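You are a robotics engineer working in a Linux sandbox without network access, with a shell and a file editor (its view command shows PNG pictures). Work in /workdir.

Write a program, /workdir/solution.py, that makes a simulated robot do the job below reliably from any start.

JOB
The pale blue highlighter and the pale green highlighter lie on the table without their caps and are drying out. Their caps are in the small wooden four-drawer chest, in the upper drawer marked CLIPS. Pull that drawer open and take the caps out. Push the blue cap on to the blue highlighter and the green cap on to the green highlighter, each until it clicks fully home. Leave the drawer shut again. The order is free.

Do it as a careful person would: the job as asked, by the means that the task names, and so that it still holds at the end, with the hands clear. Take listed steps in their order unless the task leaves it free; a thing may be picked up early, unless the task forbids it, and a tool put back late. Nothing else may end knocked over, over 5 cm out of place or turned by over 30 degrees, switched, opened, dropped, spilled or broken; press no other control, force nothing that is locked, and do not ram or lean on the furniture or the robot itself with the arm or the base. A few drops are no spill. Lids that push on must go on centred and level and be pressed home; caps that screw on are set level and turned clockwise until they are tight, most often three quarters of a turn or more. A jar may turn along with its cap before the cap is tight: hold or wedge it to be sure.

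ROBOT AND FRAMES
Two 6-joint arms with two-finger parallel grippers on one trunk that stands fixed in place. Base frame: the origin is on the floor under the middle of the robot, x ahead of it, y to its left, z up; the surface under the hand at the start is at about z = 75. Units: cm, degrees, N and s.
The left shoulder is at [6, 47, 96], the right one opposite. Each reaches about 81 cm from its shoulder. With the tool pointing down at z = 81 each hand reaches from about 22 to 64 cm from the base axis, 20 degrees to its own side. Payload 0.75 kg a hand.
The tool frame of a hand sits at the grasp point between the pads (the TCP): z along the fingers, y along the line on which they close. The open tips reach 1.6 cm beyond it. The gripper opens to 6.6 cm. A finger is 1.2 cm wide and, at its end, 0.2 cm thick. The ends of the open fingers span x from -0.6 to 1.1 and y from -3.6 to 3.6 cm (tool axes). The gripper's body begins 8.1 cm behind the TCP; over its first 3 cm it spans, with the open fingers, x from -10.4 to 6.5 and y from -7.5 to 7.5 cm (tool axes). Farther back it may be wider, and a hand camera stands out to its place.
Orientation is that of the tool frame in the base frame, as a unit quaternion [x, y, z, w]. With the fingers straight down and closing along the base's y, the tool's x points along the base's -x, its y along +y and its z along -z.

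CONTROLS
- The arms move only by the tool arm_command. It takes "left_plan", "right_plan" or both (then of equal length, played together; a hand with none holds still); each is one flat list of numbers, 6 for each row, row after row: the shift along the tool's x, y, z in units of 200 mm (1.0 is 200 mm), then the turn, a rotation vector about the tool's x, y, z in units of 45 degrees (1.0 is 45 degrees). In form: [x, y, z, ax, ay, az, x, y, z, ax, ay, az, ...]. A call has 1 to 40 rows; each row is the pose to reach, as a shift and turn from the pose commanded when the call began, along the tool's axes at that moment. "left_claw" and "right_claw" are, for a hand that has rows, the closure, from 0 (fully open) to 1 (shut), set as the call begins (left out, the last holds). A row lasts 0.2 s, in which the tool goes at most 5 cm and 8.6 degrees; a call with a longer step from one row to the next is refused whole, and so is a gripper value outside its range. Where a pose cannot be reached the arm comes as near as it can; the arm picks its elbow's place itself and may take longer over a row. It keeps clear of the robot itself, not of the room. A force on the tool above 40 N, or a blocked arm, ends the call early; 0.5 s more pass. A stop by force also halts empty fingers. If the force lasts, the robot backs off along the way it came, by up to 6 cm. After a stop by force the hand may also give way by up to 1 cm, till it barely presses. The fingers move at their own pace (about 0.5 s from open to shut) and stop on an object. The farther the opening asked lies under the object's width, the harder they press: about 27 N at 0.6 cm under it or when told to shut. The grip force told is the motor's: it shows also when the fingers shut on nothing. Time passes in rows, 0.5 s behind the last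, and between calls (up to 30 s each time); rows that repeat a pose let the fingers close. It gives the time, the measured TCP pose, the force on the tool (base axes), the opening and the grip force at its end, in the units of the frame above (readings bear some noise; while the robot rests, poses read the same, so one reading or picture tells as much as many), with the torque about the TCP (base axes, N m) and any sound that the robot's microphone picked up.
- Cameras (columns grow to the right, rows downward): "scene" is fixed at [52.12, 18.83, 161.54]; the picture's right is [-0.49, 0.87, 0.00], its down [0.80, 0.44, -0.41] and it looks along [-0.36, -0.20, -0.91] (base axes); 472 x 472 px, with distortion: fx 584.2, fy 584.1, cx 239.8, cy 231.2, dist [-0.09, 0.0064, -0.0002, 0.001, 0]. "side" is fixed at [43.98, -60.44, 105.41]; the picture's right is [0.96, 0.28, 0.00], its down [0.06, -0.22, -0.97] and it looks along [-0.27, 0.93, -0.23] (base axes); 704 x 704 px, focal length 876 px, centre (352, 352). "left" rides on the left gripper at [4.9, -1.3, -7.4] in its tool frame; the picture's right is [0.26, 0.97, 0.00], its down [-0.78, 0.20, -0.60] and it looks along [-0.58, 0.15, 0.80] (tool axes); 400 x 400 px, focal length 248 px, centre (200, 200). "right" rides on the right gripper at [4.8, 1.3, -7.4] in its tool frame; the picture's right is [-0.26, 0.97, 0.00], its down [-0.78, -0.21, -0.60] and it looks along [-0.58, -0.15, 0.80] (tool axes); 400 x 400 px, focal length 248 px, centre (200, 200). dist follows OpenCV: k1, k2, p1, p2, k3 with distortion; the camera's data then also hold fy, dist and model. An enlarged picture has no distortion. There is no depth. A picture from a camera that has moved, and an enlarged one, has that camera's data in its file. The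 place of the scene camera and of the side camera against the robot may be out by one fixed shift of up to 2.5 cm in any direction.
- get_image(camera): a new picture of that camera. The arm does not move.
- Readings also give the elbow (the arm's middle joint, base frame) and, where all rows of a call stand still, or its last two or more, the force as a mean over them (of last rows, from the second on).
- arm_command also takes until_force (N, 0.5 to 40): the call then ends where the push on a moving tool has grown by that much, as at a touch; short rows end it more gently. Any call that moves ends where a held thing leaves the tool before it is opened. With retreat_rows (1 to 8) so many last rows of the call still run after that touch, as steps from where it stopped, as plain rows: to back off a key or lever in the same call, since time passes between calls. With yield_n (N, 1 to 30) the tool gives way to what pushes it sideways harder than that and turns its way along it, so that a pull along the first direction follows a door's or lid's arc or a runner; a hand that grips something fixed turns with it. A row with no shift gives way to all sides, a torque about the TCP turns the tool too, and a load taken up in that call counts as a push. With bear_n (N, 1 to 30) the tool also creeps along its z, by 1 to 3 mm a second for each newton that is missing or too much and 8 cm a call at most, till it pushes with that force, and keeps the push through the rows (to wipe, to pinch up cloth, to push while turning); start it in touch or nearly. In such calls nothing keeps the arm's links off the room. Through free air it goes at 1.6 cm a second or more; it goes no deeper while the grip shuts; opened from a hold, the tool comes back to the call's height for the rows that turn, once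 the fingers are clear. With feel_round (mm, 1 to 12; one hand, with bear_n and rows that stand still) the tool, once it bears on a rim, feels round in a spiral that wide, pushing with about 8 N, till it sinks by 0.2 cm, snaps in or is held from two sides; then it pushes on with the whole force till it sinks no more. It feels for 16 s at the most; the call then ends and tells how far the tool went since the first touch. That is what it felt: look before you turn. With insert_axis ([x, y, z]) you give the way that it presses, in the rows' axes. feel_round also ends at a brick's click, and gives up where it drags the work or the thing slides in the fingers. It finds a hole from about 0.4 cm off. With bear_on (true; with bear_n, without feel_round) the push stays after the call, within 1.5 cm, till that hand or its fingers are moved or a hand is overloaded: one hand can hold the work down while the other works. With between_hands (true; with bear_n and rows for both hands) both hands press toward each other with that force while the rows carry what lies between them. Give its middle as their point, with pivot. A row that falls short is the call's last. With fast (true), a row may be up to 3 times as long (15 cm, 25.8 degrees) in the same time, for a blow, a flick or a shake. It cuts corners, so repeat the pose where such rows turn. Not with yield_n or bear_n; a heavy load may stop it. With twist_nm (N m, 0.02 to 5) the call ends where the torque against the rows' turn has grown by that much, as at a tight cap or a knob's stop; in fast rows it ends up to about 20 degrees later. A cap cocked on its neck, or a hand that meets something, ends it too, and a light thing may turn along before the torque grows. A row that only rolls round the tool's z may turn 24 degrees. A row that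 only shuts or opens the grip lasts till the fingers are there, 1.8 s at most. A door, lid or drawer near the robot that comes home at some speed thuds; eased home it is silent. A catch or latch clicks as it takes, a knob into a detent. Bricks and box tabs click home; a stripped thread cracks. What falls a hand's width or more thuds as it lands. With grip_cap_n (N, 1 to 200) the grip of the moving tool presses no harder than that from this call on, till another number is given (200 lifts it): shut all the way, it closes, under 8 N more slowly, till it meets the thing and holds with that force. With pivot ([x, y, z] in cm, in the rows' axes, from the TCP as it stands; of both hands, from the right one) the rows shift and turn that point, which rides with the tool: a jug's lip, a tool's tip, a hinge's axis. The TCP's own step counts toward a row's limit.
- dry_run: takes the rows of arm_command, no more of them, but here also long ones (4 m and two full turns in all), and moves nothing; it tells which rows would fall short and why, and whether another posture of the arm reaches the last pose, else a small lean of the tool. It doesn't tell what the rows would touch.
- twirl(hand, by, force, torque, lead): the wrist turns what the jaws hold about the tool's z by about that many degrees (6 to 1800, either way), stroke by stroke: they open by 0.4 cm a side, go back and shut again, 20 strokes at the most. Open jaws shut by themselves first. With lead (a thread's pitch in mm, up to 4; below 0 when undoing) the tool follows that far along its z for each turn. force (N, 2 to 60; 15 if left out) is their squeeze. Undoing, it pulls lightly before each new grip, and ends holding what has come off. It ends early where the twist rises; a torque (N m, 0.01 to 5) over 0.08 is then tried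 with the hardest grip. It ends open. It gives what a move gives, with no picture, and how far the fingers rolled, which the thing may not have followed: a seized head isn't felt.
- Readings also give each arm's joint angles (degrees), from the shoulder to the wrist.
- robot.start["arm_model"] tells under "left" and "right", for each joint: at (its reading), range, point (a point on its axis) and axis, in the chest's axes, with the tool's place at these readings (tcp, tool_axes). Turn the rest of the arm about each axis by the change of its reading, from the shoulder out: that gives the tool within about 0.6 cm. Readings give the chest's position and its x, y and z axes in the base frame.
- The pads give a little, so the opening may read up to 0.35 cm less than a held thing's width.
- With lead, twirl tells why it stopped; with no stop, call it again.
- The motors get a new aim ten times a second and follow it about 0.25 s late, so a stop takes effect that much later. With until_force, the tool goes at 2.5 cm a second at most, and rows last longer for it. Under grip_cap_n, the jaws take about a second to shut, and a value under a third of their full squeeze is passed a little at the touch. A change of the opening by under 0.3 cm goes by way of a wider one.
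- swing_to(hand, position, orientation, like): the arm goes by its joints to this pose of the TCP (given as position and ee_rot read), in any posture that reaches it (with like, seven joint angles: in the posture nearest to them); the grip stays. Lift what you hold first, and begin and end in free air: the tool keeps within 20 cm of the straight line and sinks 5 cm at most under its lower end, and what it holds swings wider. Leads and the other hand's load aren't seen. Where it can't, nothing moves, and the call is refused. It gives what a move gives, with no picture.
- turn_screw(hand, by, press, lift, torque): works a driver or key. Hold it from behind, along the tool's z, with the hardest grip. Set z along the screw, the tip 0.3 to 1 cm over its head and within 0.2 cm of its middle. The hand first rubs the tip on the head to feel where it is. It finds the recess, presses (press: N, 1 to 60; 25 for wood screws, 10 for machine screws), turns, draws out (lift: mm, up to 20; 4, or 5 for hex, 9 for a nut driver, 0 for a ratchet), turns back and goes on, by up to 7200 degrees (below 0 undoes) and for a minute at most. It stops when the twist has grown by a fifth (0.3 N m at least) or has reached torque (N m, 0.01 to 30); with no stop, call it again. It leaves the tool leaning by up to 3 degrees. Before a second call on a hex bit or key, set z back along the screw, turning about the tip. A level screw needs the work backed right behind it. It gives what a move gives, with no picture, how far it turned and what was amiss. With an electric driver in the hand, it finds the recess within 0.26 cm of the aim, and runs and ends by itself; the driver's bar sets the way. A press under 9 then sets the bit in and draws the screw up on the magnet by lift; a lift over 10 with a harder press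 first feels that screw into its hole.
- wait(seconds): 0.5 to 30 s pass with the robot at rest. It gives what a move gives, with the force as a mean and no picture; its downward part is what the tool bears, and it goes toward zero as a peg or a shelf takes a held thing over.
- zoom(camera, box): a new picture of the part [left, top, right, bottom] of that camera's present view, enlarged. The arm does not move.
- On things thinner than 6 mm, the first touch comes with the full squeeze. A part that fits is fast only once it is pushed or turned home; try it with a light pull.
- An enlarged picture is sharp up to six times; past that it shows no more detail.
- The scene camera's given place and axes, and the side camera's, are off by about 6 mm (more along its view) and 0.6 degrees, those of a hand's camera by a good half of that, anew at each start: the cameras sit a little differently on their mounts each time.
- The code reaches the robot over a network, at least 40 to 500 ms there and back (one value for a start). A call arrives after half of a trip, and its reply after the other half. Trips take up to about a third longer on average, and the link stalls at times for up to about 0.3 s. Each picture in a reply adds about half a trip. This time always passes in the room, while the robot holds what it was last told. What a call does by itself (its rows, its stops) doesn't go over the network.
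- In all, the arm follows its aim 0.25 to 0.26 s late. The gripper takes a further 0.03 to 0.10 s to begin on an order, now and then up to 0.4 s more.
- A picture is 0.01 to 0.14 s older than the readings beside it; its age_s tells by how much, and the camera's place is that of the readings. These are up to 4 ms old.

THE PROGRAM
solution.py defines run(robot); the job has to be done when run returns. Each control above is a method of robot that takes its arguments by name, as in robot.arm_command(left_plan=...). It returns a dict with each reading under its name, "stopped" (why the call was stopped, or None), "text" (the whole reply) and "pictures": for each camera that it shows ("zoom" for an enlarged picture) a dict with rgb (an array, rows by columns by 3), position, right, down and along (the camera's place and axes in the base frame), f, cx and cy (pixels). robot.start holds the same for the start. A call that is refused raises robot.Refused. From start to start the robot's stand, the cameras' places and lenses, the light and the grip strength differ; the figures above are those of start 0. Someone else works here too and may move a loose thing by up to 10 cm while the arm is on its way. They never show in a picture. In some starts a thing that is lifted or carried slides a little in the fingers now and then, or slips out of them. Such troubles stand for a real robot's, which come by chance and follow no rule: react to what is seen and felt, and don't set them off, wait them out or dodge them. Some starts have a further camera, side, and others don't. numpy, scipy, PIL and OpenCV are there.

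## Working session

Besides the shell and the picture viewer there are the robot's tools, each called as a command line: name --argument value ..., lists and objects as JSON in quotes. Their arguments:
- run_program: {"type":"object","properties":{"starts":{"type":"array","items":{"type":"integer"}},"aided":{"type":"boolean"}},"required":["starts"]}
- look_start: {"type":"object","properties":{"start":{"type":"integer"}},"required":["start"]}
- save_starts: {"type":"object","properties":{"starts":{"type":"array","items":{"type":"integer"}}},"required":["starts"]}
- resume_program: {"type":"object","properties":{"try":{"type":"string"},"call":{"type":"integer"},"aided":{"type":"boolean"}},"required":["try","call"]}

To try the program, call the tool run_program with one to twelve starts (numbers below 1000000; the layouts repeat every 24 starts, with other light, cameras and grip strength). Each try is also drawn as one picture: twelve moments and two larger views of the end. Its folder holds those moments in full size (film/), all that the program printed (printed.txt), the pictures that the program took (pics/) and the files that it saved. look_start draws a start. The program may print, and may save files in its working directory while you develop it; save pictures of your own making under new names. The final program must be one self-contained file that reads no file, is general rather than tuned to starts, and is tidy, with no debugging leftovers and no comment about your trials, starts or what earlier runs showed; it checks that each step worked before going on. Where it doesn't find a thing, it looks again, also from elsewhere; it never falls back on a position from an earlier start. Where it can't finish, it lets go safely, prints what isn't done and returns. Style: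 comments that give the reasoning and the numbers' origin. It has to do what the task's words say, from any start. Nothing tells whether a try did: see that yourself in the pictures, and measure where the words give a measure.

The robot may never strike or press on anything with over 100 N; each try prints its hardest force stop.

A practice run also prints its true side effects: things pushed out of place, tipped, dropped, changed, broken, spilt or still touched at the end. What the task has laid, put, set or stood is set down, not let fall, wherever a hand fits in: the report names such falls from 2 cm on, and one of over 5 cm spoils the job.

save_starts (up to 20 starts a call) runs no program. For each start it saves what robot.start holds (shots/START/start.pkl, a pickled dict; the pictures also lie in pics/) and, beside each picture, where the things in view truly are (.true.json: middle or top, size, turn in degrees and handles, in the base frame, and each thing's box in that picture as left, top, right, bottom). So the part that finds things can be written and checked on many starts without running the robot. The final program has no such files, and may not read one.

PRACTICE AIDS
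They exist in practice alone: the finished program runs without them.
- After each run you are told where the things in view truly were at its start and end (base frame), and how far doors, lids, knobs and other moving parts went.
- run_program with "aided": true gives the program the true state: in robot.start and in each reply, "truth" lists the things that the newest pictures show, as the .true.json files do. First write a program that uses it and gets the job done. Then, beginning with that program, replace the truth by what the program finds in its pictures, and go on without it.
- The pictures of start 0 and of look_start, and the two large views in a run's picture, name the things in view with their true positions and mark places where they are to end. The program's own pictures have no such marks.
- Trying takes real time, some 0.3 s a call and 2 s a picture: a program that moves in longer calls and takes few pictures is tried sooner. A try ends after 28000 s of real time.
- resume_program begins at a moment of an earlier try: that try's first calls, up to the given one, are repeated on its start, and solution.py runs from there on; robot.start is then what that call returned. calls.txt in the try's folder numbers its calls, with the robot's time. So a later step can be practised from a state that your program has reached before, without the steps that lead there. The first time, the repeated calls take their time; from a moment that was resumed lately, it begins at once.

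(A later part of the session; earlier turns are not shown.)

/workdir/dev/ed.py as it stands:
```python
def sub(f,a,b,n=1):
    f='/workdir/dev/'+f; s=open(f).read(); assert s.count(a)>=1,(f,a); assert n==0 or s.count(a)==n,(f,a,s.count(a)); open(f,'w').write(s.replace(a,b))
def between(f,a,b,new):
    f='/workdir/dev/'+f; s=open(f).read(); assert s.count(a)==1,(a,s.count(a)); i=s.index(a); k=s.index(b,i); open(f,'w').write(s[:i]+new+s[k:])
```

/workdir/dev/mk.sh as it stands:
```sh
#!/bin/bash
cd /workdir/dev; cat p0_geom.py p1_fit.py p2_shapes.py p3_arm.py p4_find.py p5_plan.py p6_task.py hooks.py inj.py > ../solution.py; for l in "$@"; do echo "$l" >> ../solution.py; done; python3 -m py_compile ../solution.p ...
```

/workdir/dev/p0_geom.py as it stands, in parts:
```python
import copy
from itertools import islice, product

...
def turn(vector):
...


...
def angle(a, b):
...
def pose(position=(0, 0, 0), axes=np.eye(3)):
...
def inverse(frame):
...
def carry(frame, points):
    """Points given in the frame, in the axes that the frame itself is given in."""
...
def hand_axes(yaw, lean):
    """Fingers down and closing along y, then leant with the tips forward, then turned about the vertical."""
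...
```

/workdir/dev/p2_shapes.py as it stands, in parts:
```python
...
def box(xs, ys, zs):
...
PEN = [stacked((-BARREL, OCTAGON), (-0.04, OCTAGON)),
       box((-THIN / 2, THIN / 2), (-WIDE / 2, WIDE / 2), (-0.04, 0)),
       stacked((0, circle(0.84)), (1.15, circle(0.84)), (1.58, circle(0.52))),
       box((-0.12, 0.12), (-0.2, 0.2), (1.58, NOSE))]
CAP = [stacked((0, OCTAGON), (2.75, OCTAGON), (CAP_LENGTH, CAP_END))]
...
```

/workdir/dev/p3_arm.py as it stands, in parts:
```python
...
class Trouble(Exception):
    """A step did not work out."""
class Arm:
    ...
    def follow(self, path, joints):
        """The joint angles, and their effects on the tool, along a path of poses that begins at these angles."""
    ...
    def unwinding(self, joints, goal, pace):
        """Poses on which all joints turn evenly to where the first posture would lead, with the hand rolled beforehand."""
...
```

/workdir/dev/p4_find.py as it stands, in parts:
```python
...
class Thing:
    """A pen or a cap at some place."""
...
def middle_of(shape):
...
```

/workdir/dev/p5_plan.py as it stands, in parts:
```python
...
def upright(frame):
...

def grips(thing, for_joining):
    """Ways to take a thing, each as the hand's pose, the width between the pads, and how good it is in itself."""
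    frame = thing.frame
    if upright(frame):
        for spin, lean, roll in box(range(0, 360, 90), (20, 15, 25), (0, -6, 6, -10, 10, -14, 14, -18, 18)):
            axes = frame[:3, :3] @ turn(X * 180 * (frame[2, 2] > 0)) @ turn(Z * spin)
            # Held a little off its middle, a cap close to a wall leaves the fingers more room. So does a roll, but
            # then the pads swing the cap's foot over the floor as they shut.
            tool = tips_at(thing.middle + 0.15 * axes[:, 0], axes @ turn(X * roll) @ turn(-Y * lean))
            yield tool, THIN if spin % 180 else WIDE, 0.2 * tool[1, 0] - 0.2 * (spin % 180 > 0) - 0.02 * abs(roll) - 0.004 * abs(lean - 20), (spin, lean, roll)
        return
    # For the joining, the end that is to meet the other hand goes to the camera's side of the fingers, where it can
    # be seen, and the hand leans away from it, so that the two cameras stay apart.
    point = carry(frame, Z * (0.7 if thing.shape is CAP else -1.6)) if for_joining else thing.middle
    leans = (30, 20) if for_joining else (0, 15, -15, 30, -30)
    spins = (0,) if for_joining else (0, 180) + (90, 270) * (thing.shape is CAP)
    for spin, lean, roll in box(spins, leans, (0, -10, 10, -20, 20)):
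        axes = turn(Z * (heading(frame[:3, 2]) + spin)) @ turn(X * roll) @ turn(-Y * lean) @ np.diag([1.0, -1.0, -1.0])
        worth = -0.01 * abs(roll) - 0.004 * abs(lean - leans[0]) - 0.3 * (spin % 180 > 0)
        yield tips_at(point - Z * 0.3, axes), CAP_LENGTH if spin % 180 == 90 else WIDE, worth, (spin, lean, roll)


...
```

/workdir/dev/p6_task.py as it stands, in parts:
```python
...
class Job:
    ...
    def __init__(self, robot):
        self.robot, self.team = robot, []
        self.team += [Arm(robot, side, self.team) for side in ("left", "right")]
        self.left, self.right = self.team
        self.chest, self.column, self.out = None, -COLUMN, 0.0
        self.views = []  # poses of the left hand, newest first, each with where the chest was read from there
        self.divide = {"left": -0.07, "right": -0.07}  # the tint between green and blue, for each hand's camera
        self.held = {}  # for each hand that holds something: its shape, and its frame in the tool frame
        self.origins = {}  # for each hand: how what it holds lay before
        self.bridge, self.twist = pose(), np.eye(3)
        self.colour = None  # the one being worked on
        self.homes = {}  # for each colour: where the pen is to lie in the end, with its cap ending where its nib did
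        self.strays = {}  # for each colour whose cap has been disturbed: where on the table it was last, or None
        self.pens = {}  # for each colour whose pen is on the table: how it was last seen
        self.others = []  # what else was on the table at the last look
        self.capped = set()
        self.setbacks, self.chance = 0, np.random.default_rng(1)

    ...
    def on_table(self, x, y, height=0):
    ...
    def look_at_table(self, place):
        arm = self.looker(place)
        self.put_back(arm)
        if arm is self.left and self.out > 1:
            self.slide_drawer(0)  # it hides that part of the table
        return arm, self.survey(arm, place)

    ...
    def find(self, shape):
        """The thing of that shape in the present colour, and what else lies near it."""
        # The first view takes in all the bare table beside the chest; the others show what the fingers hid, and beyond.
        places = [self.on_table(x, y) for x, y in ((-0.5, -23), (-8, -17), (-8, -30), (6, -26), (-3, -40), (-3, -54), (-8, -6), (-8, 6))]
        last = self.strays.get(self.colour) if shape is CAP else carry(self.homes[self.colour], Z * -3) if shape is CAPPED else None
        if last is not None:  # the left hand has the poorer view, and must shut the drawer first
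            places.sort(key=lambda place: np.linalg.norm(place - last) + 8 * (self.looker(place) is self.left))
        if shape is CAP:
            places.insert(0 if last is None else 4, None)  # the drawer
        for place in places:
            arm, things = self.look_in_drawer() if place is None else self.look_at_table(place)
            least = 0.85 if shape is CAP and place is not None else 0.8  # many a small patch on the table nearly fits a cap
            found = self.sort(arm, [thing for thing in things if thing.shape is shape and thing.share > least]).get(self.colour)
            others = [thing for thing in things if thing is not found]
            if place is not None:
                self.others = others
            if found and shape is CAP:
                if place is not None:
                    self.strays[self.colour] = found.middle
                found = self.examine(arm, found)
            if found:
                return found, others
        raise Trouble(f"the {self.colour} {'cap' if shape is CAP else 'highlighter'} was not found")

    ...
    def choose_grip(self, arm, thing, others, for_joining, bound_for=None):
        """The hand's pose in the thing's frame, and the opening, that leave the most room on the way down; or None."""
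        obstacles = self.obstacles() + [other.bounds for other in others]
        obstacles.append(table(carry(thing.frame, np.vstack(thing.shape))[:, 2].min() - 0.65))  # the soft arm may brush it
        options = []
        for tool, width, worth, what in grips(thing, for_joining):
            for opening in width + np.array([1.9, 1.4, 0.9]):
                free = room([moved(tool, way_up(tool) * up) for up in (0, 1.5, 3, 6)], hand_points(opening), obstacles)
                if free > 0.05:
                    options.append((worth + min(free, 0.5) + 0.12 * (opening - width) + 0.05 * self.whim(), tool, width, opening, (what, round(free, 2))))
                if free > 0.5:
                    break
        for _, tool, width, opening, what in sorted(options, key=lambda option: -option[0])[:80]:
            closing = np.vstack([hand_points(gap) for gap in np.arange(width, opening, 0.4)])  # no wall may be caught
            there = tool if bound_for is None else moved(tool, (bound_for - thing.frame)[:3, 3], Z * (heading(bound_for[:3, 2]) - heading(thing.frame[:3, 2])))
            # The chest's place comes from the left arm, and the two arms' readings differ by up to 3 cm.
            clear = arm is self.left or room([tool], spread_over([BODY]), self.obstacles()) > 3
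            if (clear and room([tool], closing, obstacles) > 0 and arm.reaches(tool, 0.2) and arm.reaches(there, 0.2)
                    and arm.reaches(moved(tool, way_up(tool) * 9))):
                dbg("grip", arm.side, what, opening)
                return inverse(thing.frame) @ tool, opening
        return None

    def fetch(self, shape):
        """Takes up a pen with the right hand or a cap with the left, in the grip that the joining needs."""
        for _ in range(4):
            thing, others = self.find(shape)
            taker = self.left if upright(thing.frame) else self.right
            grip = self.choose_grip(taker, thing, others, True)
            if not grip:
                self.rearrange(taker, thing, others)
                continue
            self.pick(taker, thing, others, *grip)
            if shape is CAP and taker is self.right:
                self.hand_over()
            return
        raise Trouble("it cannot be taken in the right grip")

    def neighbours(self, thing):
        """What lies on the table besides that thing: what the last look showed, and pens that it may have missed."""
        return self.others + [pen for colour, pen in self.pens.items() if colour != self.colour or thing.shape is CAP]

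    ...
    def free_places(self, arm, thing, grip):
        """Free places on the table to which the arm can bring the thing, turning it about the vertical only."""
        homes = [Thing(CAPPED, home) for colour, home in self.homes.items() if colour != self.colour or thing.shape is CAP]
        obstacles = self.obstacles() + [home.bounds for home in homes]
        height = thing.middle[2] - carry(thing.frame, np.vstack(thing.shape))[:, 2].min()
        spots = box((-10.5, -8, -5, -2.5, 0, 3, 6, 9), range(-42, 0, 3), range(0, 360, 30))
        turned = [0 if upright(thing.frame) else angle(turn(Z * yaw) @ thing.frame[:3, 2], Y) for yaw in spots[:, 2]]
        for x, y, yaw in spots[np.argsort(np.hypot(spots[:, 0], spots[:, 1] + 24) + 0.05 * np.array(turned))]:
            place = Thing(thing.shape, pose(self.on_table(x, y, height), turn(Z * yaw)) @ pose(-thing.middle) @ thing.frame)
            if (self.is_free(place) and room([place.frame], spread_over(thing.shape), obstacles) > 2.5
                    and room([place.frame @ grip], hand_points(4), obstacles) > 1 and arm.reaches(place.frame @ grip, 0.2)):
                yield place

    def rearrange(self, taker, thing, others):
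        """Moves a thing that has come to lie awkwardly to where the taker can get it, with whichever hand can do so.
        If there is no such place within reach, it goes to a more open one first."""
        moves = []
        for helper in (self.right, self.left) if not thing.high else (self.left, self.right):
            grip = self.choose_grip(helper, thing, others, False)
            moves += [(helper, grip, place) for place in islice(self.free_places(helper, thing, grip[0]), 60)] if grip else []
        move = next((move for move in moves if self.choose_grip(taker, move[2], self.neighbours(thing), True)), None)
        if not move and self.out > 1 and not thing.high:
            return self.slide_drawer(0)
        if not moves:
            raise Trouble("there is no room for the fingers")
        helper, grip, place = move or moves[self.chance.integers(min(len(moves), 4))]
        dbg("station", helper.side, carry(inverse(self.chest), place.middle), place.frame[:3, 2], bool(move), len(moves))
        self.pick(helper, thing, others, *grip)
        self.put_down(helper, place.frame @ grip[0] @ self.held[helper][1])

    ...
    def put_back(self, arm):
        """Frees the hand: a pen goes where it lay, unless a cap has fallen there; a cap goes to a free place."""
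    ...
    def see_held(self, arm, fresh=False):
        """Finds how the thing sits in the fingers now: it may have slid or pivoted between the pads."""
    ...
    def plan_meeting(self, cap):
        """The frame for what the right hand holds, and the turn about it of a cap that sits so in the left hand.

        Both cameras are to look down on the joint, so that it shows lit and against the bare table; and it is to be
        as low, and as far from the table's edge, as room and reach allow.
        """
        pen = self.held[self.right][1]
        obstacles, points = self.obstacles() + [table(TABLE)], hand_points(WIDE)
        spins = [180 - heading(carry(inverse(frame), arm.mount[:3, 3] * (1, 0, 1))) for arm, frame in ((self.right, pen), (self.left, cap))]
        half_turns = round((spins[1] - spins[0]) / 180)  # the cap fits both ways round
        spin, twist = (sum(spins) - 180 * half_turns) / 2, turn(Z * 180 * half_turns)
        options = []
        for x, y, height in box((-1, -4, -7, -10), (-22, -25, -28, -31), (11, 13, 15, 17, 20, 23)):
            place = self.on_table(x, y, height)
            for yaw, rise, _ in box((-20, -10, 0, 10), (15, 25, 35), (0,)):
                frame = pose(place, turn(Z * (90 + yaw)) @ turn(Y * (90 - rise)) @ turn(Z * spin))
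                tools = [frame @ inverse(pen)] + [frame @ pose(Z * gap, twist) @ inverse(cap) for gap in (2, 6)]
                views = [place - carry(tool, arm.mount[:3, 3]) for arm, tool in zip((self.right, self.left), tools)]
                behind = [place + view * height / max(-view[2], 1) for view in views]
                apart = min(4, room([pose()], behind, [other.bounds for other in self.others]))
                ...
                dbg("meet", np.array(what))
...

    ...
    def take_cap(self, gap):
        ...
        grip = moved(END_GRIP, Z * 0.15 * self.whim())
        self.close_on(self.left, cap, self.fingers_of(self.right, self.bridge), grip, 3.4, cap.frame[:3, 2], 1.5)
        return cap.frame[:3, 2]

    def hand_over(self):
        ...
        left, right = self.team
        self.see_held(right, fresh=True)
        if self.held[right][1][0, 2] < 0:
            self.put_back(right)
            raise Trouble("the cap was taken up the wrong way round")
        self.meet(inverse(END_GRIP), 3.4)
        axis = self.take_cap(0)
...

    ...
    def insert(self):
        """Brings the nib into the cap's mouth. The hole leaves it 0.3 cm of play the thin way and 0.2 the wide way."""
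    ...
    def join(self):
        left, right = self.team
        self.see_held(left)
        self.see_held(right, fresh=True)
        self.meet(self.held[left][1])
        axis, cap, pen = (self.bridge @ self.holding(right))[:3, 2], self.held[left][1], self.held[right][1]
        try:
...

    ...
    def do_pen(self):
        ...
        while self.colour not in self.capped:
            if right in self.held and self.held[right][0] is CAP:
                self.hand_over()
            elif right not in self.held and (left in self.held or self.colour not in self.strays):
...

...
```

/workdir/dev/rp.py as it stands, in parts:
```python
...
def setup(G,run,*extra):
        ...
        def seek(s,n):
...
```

```bash
cd /workdir/dev; cat > /tmp/e.py <<'EOF'
import sys; sys.path.insert(0,'/workdir/dev')
from ed import *
sub('p5_plan.py','def grips(thing, for_joining):','def grips(thing, for_joining, side):')
between('p5_plan.py','    point = carry(frame, Z * (0.7 if','    for spin, lean, roll in box(spins','''    if not for_joining:
        point, spins, leans = thing.middle, (0, 180) + (90, 270) * (thing.shape is CAP), (0, 15, -15, 30, -30)
    elif side == "left":
        point, spins, leans = carry(frame, Z * 2.4), (180,), (31,)
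    else:
        point, spins, leans = carry(frame, Z * (0.7 if thing.shape is CAP else -1.6)), (0,), (30, 20)
''')
sub('p6_task.py','in grips(thing, for_joining):','in grips(thing, for_joining, arm.side):')
between('p6_task.py','    def fetch(self, shape):','    def neighbours(','''    def taking(self, thing, others):
        """The hand and the grip with which the thing can be taken for the joining; or None."""
        for arm in [self.left] * (thing.shape is CAP) + [self.right] * (not upright(thing.frame)):
            grip = self.choose_grip(arm, thing, others, True)
            if grip:
                return arm, grip
        return None

    def fetch(self, shape):
        """Takes up a pen or a cap in the grip that the joining needs."""
        for _ in range(4):
            thing, others = self.find(shape)
            taking = self.taking(thing, others)
            if taking:
                break
            self.rearrange(thing, others)
        else:
            raise Trouble("it cannot be taken in the right grip")
        arm, grip = taking
        self.pick(arm, thing, others, *grip)
        self.see_held(arm, not upright(thing.frame))
        if (self.held[arm][1][0, 2] > 0) != (arm is self.right):
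            raise Trouble("it was taken up the wrong way round")
        self.ready.add(arm)

''')
between('p6_task.py','        spots = box((-10.5','            place = Thing(thing.shape, pose(self.on_table','''        # The table is bare beside the chest and before it, where its edge is 16 cm away.
        spots = box((-11, -8.5, -5, -2.5, 0, 3, 6, 9), range(-42, 22, 3), range(0, 360, 30))
        turned = [0 if upright(thing.frame) else angle(turn(Z * yaw) @ thing.frame[:3, 2], Y) for yaw in spots[:, 2]]
        far = np.linalg.norm(spots[:, :2] - carry(inverse(self.chest), thing.middle)[:2], axis=1)
        for x, y, yaw in spots[np.argsort(0.3 * far + 0.03 * np.array(turned) + 0.2 * np.abs(spots[:, 0]))]:
''')
between('p6_task.py','    def rearrange(self, taker, thing, others):','        if not move and self.out','''    def rearrange(self, thing, others):
        """Moves a thing that has come to lie awkwardly to where it can be taken for the joining, with whichever hand can
        do so. If there is no such place within reach, it goes to any other, which may allow a better grip."""
        moves = []
        for helper in (self.right, self.left) if not thing.high else (self.left, self.right):
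            grip = self.choose_grip(helper, thing, others, False)
            moves += [(helper, grip, place) for place in islice(self.free_places(helper, thing, grip[0]), 150)] if grip else []
        move = next((move for move in moves if self.taking(move[2], self.neighbours(thing))), None)
''')
sub('p6_task.py','moves[self.chance.integers(min(len(moves), 4))]','moves[self.chance.integers(len(moves))]')
sub('p6_task.py','''        self.put_back(arm)
        if not thing.high or arm is self.right:''','''        self.put_back(arm)
        self.ready.discard(arm)
        if not thing.high or arm is self.right:''')
sub('p6_task.py','''        self.origins = {}  #''','''        self.ready = set()  # the hands whose last grip was one for the joining
        self.origins = {}  #''')
sub('p6_task.py','''        self.see_held(right, fresh=True)
        if self.held[right][1][0, 2] < 0:
            self.put_back(right)
            raise Trouble("the cap was taken up the wrong way round")
''','')
sub('p6_task.py','''        self.see_held(left)
        self.see_held(right, fresh=True)
''','')
sub('p6_task.py','''cap.frame[:3, 2], 1.5)
''','''cap.frame[:3, 2], 1.5)
        self.ready.add(self.left)
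''')
sub('p6_task.py','''            if right in self.held and self.held[right][0] is CAP:
''','''            for arm in set(self.held) - self.ready:
                self.put_back(arm)
            if right in self.held and self.held[right][0] is CAP:
''')
sub('p6_task.py','(-8, -6), (-8, 6))]','(-9, -6), (-9, 6), (-9, 18))]')
sub('p6_task.py','box((-20, -10, 0, 10), (15, 25, 35), (0,))','box((-20, -10, 0, 10), (5, 15, 25, 35), (0,))')
sub('p0_geom.py','import islice, product','import islice')
EOF
python3 /tmp/e.py; cat > t41.py <<'EOF'
# planner only: how a lying cap would be dealt with
from rp import *
import time
G=globals(); j,rb,log=setup(G,sys.argv[1]); rb.seek(90); G['dbg']=lambda *a:None
j.held={}; j.colour='blue'; j.others=[]; rng=np.random.default_rng(int(sys.argv[2]))
j.pens={c:Thing(PEN,pose(j.on_table(x,-22.5,.6),turn(Z*90)@turn(Y*90))) for c,x in(('blue',-5.5),('green',4.5))}
for arm,p in((j.left,(-8,-3,24)),(j.right,(-4,-50,18))):
    arm.tool=pose(j.on_table(*p),hand_axes(-90,0)); arm.joints=arm.follow(arm.unwinding(arm.first_joints,arm.tool,2.5),arm.first_joints)[-1][0]
def lying(p,yaw): return Thing(CAP,pose(p,turn(Z*yaw)@turn(Y*90))@pose(-middle_of(CAP)))
for k in range(int(sys.argv[3])):
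    j.out=11; t=time.time()
    if sys.argv[4]=='drawer':
        p=np.array([rng.uniform(3,9),rng.uniform(-3.2,3.2),8.8]); cap=lying(carry(j.drawer,p),rng.uniform(0,360))
    else:
        p=np.array([rng.uniform(-14,-3),rng.uniform(-20,10),.6]); cap=lying(j.on_table(*p),rng.uniform(0,360)); j.out=0
    msg=[]
    def pick(h,*a): j.held[h]=(CAP,inverse(a[2])); msg.append(h.side)
    def put(h,place): G['cap']=Thing(CAP,place); j.held={}; msg.append(str(carry(inverse(j.chest),cap.middle)[:2].round())); j.out=0 if h is j.left else j.out
    j.pick,j.put_down=pick,put; j.slide_drawer=lambda g: setattr(j,'out',0)
    for n in range(5):
        tk=j.taking(cap,j.neighbours(cap))
        if tk: msg.append('TAKE '+tk[0].side); break
        try: j.rearrange(cap,j.neighbours(cap))
        except Trouble as e: msg.append('STUCK'); break
    print(p[:2].round(1),*msg,f'{time.time()-t:.0f}s')
EOF
(python3 t41.py 029_start3 0 14 drawer > /tmp/a.txt &  python3 t41.py 029_start3 1 14 table > /tmp/b.txt; wait); cat /tmp/a.txt; echo; cat /tmp/b.txt
```

```text
[ 6.8 -1.5] left [-5. 15.] TAKE left 22s
[3.1 2. ] STUCK 3s
[6.6 1.5] left [-11.   6.] TAKE left 18s
[8.6 2. ] STUCK 2s
[ 8.1 -3. ] left [ 0. 21.] TAKE left 18s
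[4.1 2.3] STUCK 2s
[ 4.8 -0.5] left [-8. 15.] TAKE left 19s
[3.7 1.1] STUCK 2s
[ 6.7 -0.7] left [-11.  15.] TAKE left 17s
[8.9 1.2] left [ 0. 18.] TAKE left 20s
[ 7.1 -0.7] left [-5. 12.] TAKE left 18s
[7.3 0.2] left [-8. 12.] TAKE left 17s
[5.9 2.5] left [-2. 18.] TAKE left 15s
[5.1 0.5] STUCK 2s

[-8.4  8.5] left [ 0. 21.] TAKE left 19s
[ -3.6 -10.6] left [ -5. -12.] TAKE left 22s
[-4.9 -7.7] left [-11. -21.] TAKE right 20s
[-13.7   2.6] left [-11.   3.] TAKE left 19s
[-10.4   3.7] left [-8.  3.] TAKE left 18s
[ -9. -16.] TAKE right 0s
[-11.8 -12.1] left [-11. -12.] TAKE left 20s
[-10.9  -5.4] left [-11.  -6.] TAKE left 18s
[-3.4  1.7] STUCK 2s
[-11.  -15.2] left [-11.  -6.] TAKE left 18s
[ -8.3 -16.5] right [  0. -33.] TAKE right 22s
[-5.5 -1.6] left [-8. -3.] TAKE left 19s
[-13.6  -4.1] left [-11.  -3.] TAKE left 15s
[-13.3  -0.8] left [-11. -12.] TAKE left 18s
```

```bash
cd /workdir/dev; ls; wc -l p*.py; cat mk.sh; cat hooks.py inj.py
```

```text
bak
bak2
bak3
crop.py
d.sh
e1.py
e10.py
e2.py
e3.py
e4.py
e5.py
e6.py
e7.py
e8.py
e9.py
ed.py
g1.py
g2.py
g3.py
g4.py
g5.py
geo.py
hooks.py
inj.py
kin.py
lib0.py
mk.sh
mont.py
off.py
old_p6_a.py
old_p6_b.py
old_p6_c.py
p0_geom.py
p1_fit.py
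p2_shapes.py
p3_arm.py
p4_find.py
p5_plan.py
p6_task.py
rp.py
s.sh
shapefit.py
t1.py
t10.py
t11.py
t12.py
t13.py
t14.py
t15.py
t16.py
t17.py
t18.py
t19.py
t2.py
t20.py
t21.py
t22.py
t23.py
t24.py
t25.py
t26.py
t27.py
t28.py
t29.py
t3.py
t30.py
t31.py
t32.py
t33.py
t34.py
t35.py
t36.py
t37.py
t38.py
t39.py
t4.py
t40.py
t41.py
t5.py
t6.py
t7.py
t8.py
t9.py
tr.py
viz.py
   75 p0_geom.py
  276 p1_fit.py
   57 p2_shapes.py
  241 p3_arm.py
  211 p4_find.py
  103 p5_plan.py
  825 p6_task.py
 1788 total
#!/bin/bash
cd /workdir/dev; cat p0_geom.py p1_fit.py p2_shapes.py p3_arm.py p4_find.py p5_plan.py p6_task.py hooks.py inj.py > ../solution.py; for l in "$@"; do echo "$l" >> ../solution.py; done; python3 -m py_compile ../solution.py && wc -l ../solution.py

# ======== development hooks
import pickle, sys, time, os
np.set_printoptions(precision=2, suppress=True, linewidth=220)
LOG=[]; TRUTH={}; STATE={}; JOB=[]; SHAPES=[id(PEN),id(CAP),id(CAPPED)]
_job_init=Job.__init__
def _spy_job(self,robot): _job_init(self,robot); JOB[:]=[self]
Job.__init__=_spy_job
class Spy:
    def __init__(s,r): s._r=r; s.start=r.start; s.Refused=r.Refused; s.t=0; s.n=0; s._keep(r.start)
    def _keep(s,r):
        if r.get('truth'): TRUTH['now']=r['truth']
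        if 'time' in r: s.t=r['time']
    def __getattr__(s,k):
        f=getattr(s._r,k)
        def g(**a):
            s.n+=1
            if JOB and k in('zoom','get_image'):
                j=JOB[0]; STATE[s.n]=dict(mounts=[a.mount for a in j.team],held={a.side:(SHAPES.index(id(v[0])),v[1]) for a,v in j.held.items()},bridge=j.bridge,twist=j.twist,chest=j.chest,out=j.out)
            r=f(**a); s._keep(r)
            LOG.append((k,a,{x:y for x,y in r.items()}))
            if r.get('stopped'): dbg('   STOP',r['stopped'])
            for key in r:
                if 'sound' in key or 'hear' in key: dbg('   SOUND',key,r[key])
            return r
        return g
def truth(name): return [t for t in TRUTH.get('now',[]) if t['name']==name]
def true_joint():
    P=[t for t in truth('highlighter') if t['centre'][2]>78]; C=[t for t in truth('highlighter cap') if t['tilt']>20 and t['centre'][2]>78]
    if not P or not C: return ''
    def d(t): a,b=np.radians([t['yaw'],t['tilt']]); g=np.sign(np.sin(a)); return np.array([g*np.cos(a)*np.sin(b),g*np.sin(a)*np.sin(b),np.cos(b)])
    p,c=P[0],C[0]; z=d(p); z=z*np.sign(z[1]); w=d(c); w=w*np.sign(w[1]); y=unit(np.cross(Z,z)); x=np.cross(y,z)
    v=np.array(c['centre'])-1.8*w-np.array(p['centre'])-3.45*z
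    return f"TRUE {np.array([v@x,v@y,v@z])} {p['yaw']:.0f}/{p['tilt']} {c['yaw']:.0f}/{c['tilt']}"
NF=[0]
_fit_init=Fit.__init__
def _spy_fit(self,sights,place,spread,reaches,start=None):
    _fit_init(self,sights,place,spread,reaches,start)
    self._dbg=(sights,place(np.zeros(len(spread)) if start is None else np.array(start,float)))
Fit.__init__=_spy_fit
def show(fit,name):
    sights,f0=fit._dbg; pics={}
    for s,a,b in zip(sights,f0,fit.frames):
        p=s.picture
        if id(p.rgb) not in pics:
            im=np.ascontiguousarray((255*(p.rgb[...,::-1]/255.)**.75).astype(np.uint8))
            pics[id(p.rgb)]=im
        im=pics[id(p.rgb)]
        pts,nr,fd,cl=s.edges(b,3); px=p.project(carry(b,pts)); ok=cl&(abs(((px-fd)*nr).sum(1))<1.5)
        for q,o in zip(px,ok): cv2.circle(im,(int(q[0]*8-4),int(q[1]*8-4)),5,(0,200,0) if o else (0,0,255),-1,cv2.LINE_AA,3)
    os.makedirs('dbg',exist_ok=True)
    for im in pics.values():
        NF[0]+=1
        cv2.putText(im,f'{np.round(fit.share,2)} {fit.seen}',(3,im.shape[0]-6),0,.42,(0,255,255),1,cv2.LINE_AA)
        cv2.imwrite(f'dbg/{NF[0]:03d}_{name}.jpg',im,[1,90])
SPY=[None]
def dbg(*a):
    with open('dbg.txt','a') as f: print(f'[{SPY[0].n} t={SPY[0].t:.0f}]',*a,file=f)
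_run=run
def run(robot):
    SPY[0]=Spy(robot)
    try: _run(SPY[0])
    except Exception as e:
        import traceback; dbg(traceback.format_exc()); print('CRASH',repr(e))
    finally: pickle.dump((robot.start,LOG),open('log.pkl','wb')); pickle.dump(STATE,open('state.pkl','wb'))

# ======== practice only: lets the cap or the pen go at chosen moments, to exercise the recovery
def _inject(name, arm_side, when=1):
    old = getattr(Job, name); count = [0]
    def new(self, *a, **k):
        count[0] += 1
        arm = getattr(self, arm_side)
        if count[0] == when and arm in self.held:
            dbg("TROUBLE (practice drop)", name); arm.grip(3.0); arm.grip(0); arm.grip(0); self.check_hands()
        return old(self, *a, **k)
    setattr(Job, name, new)
```

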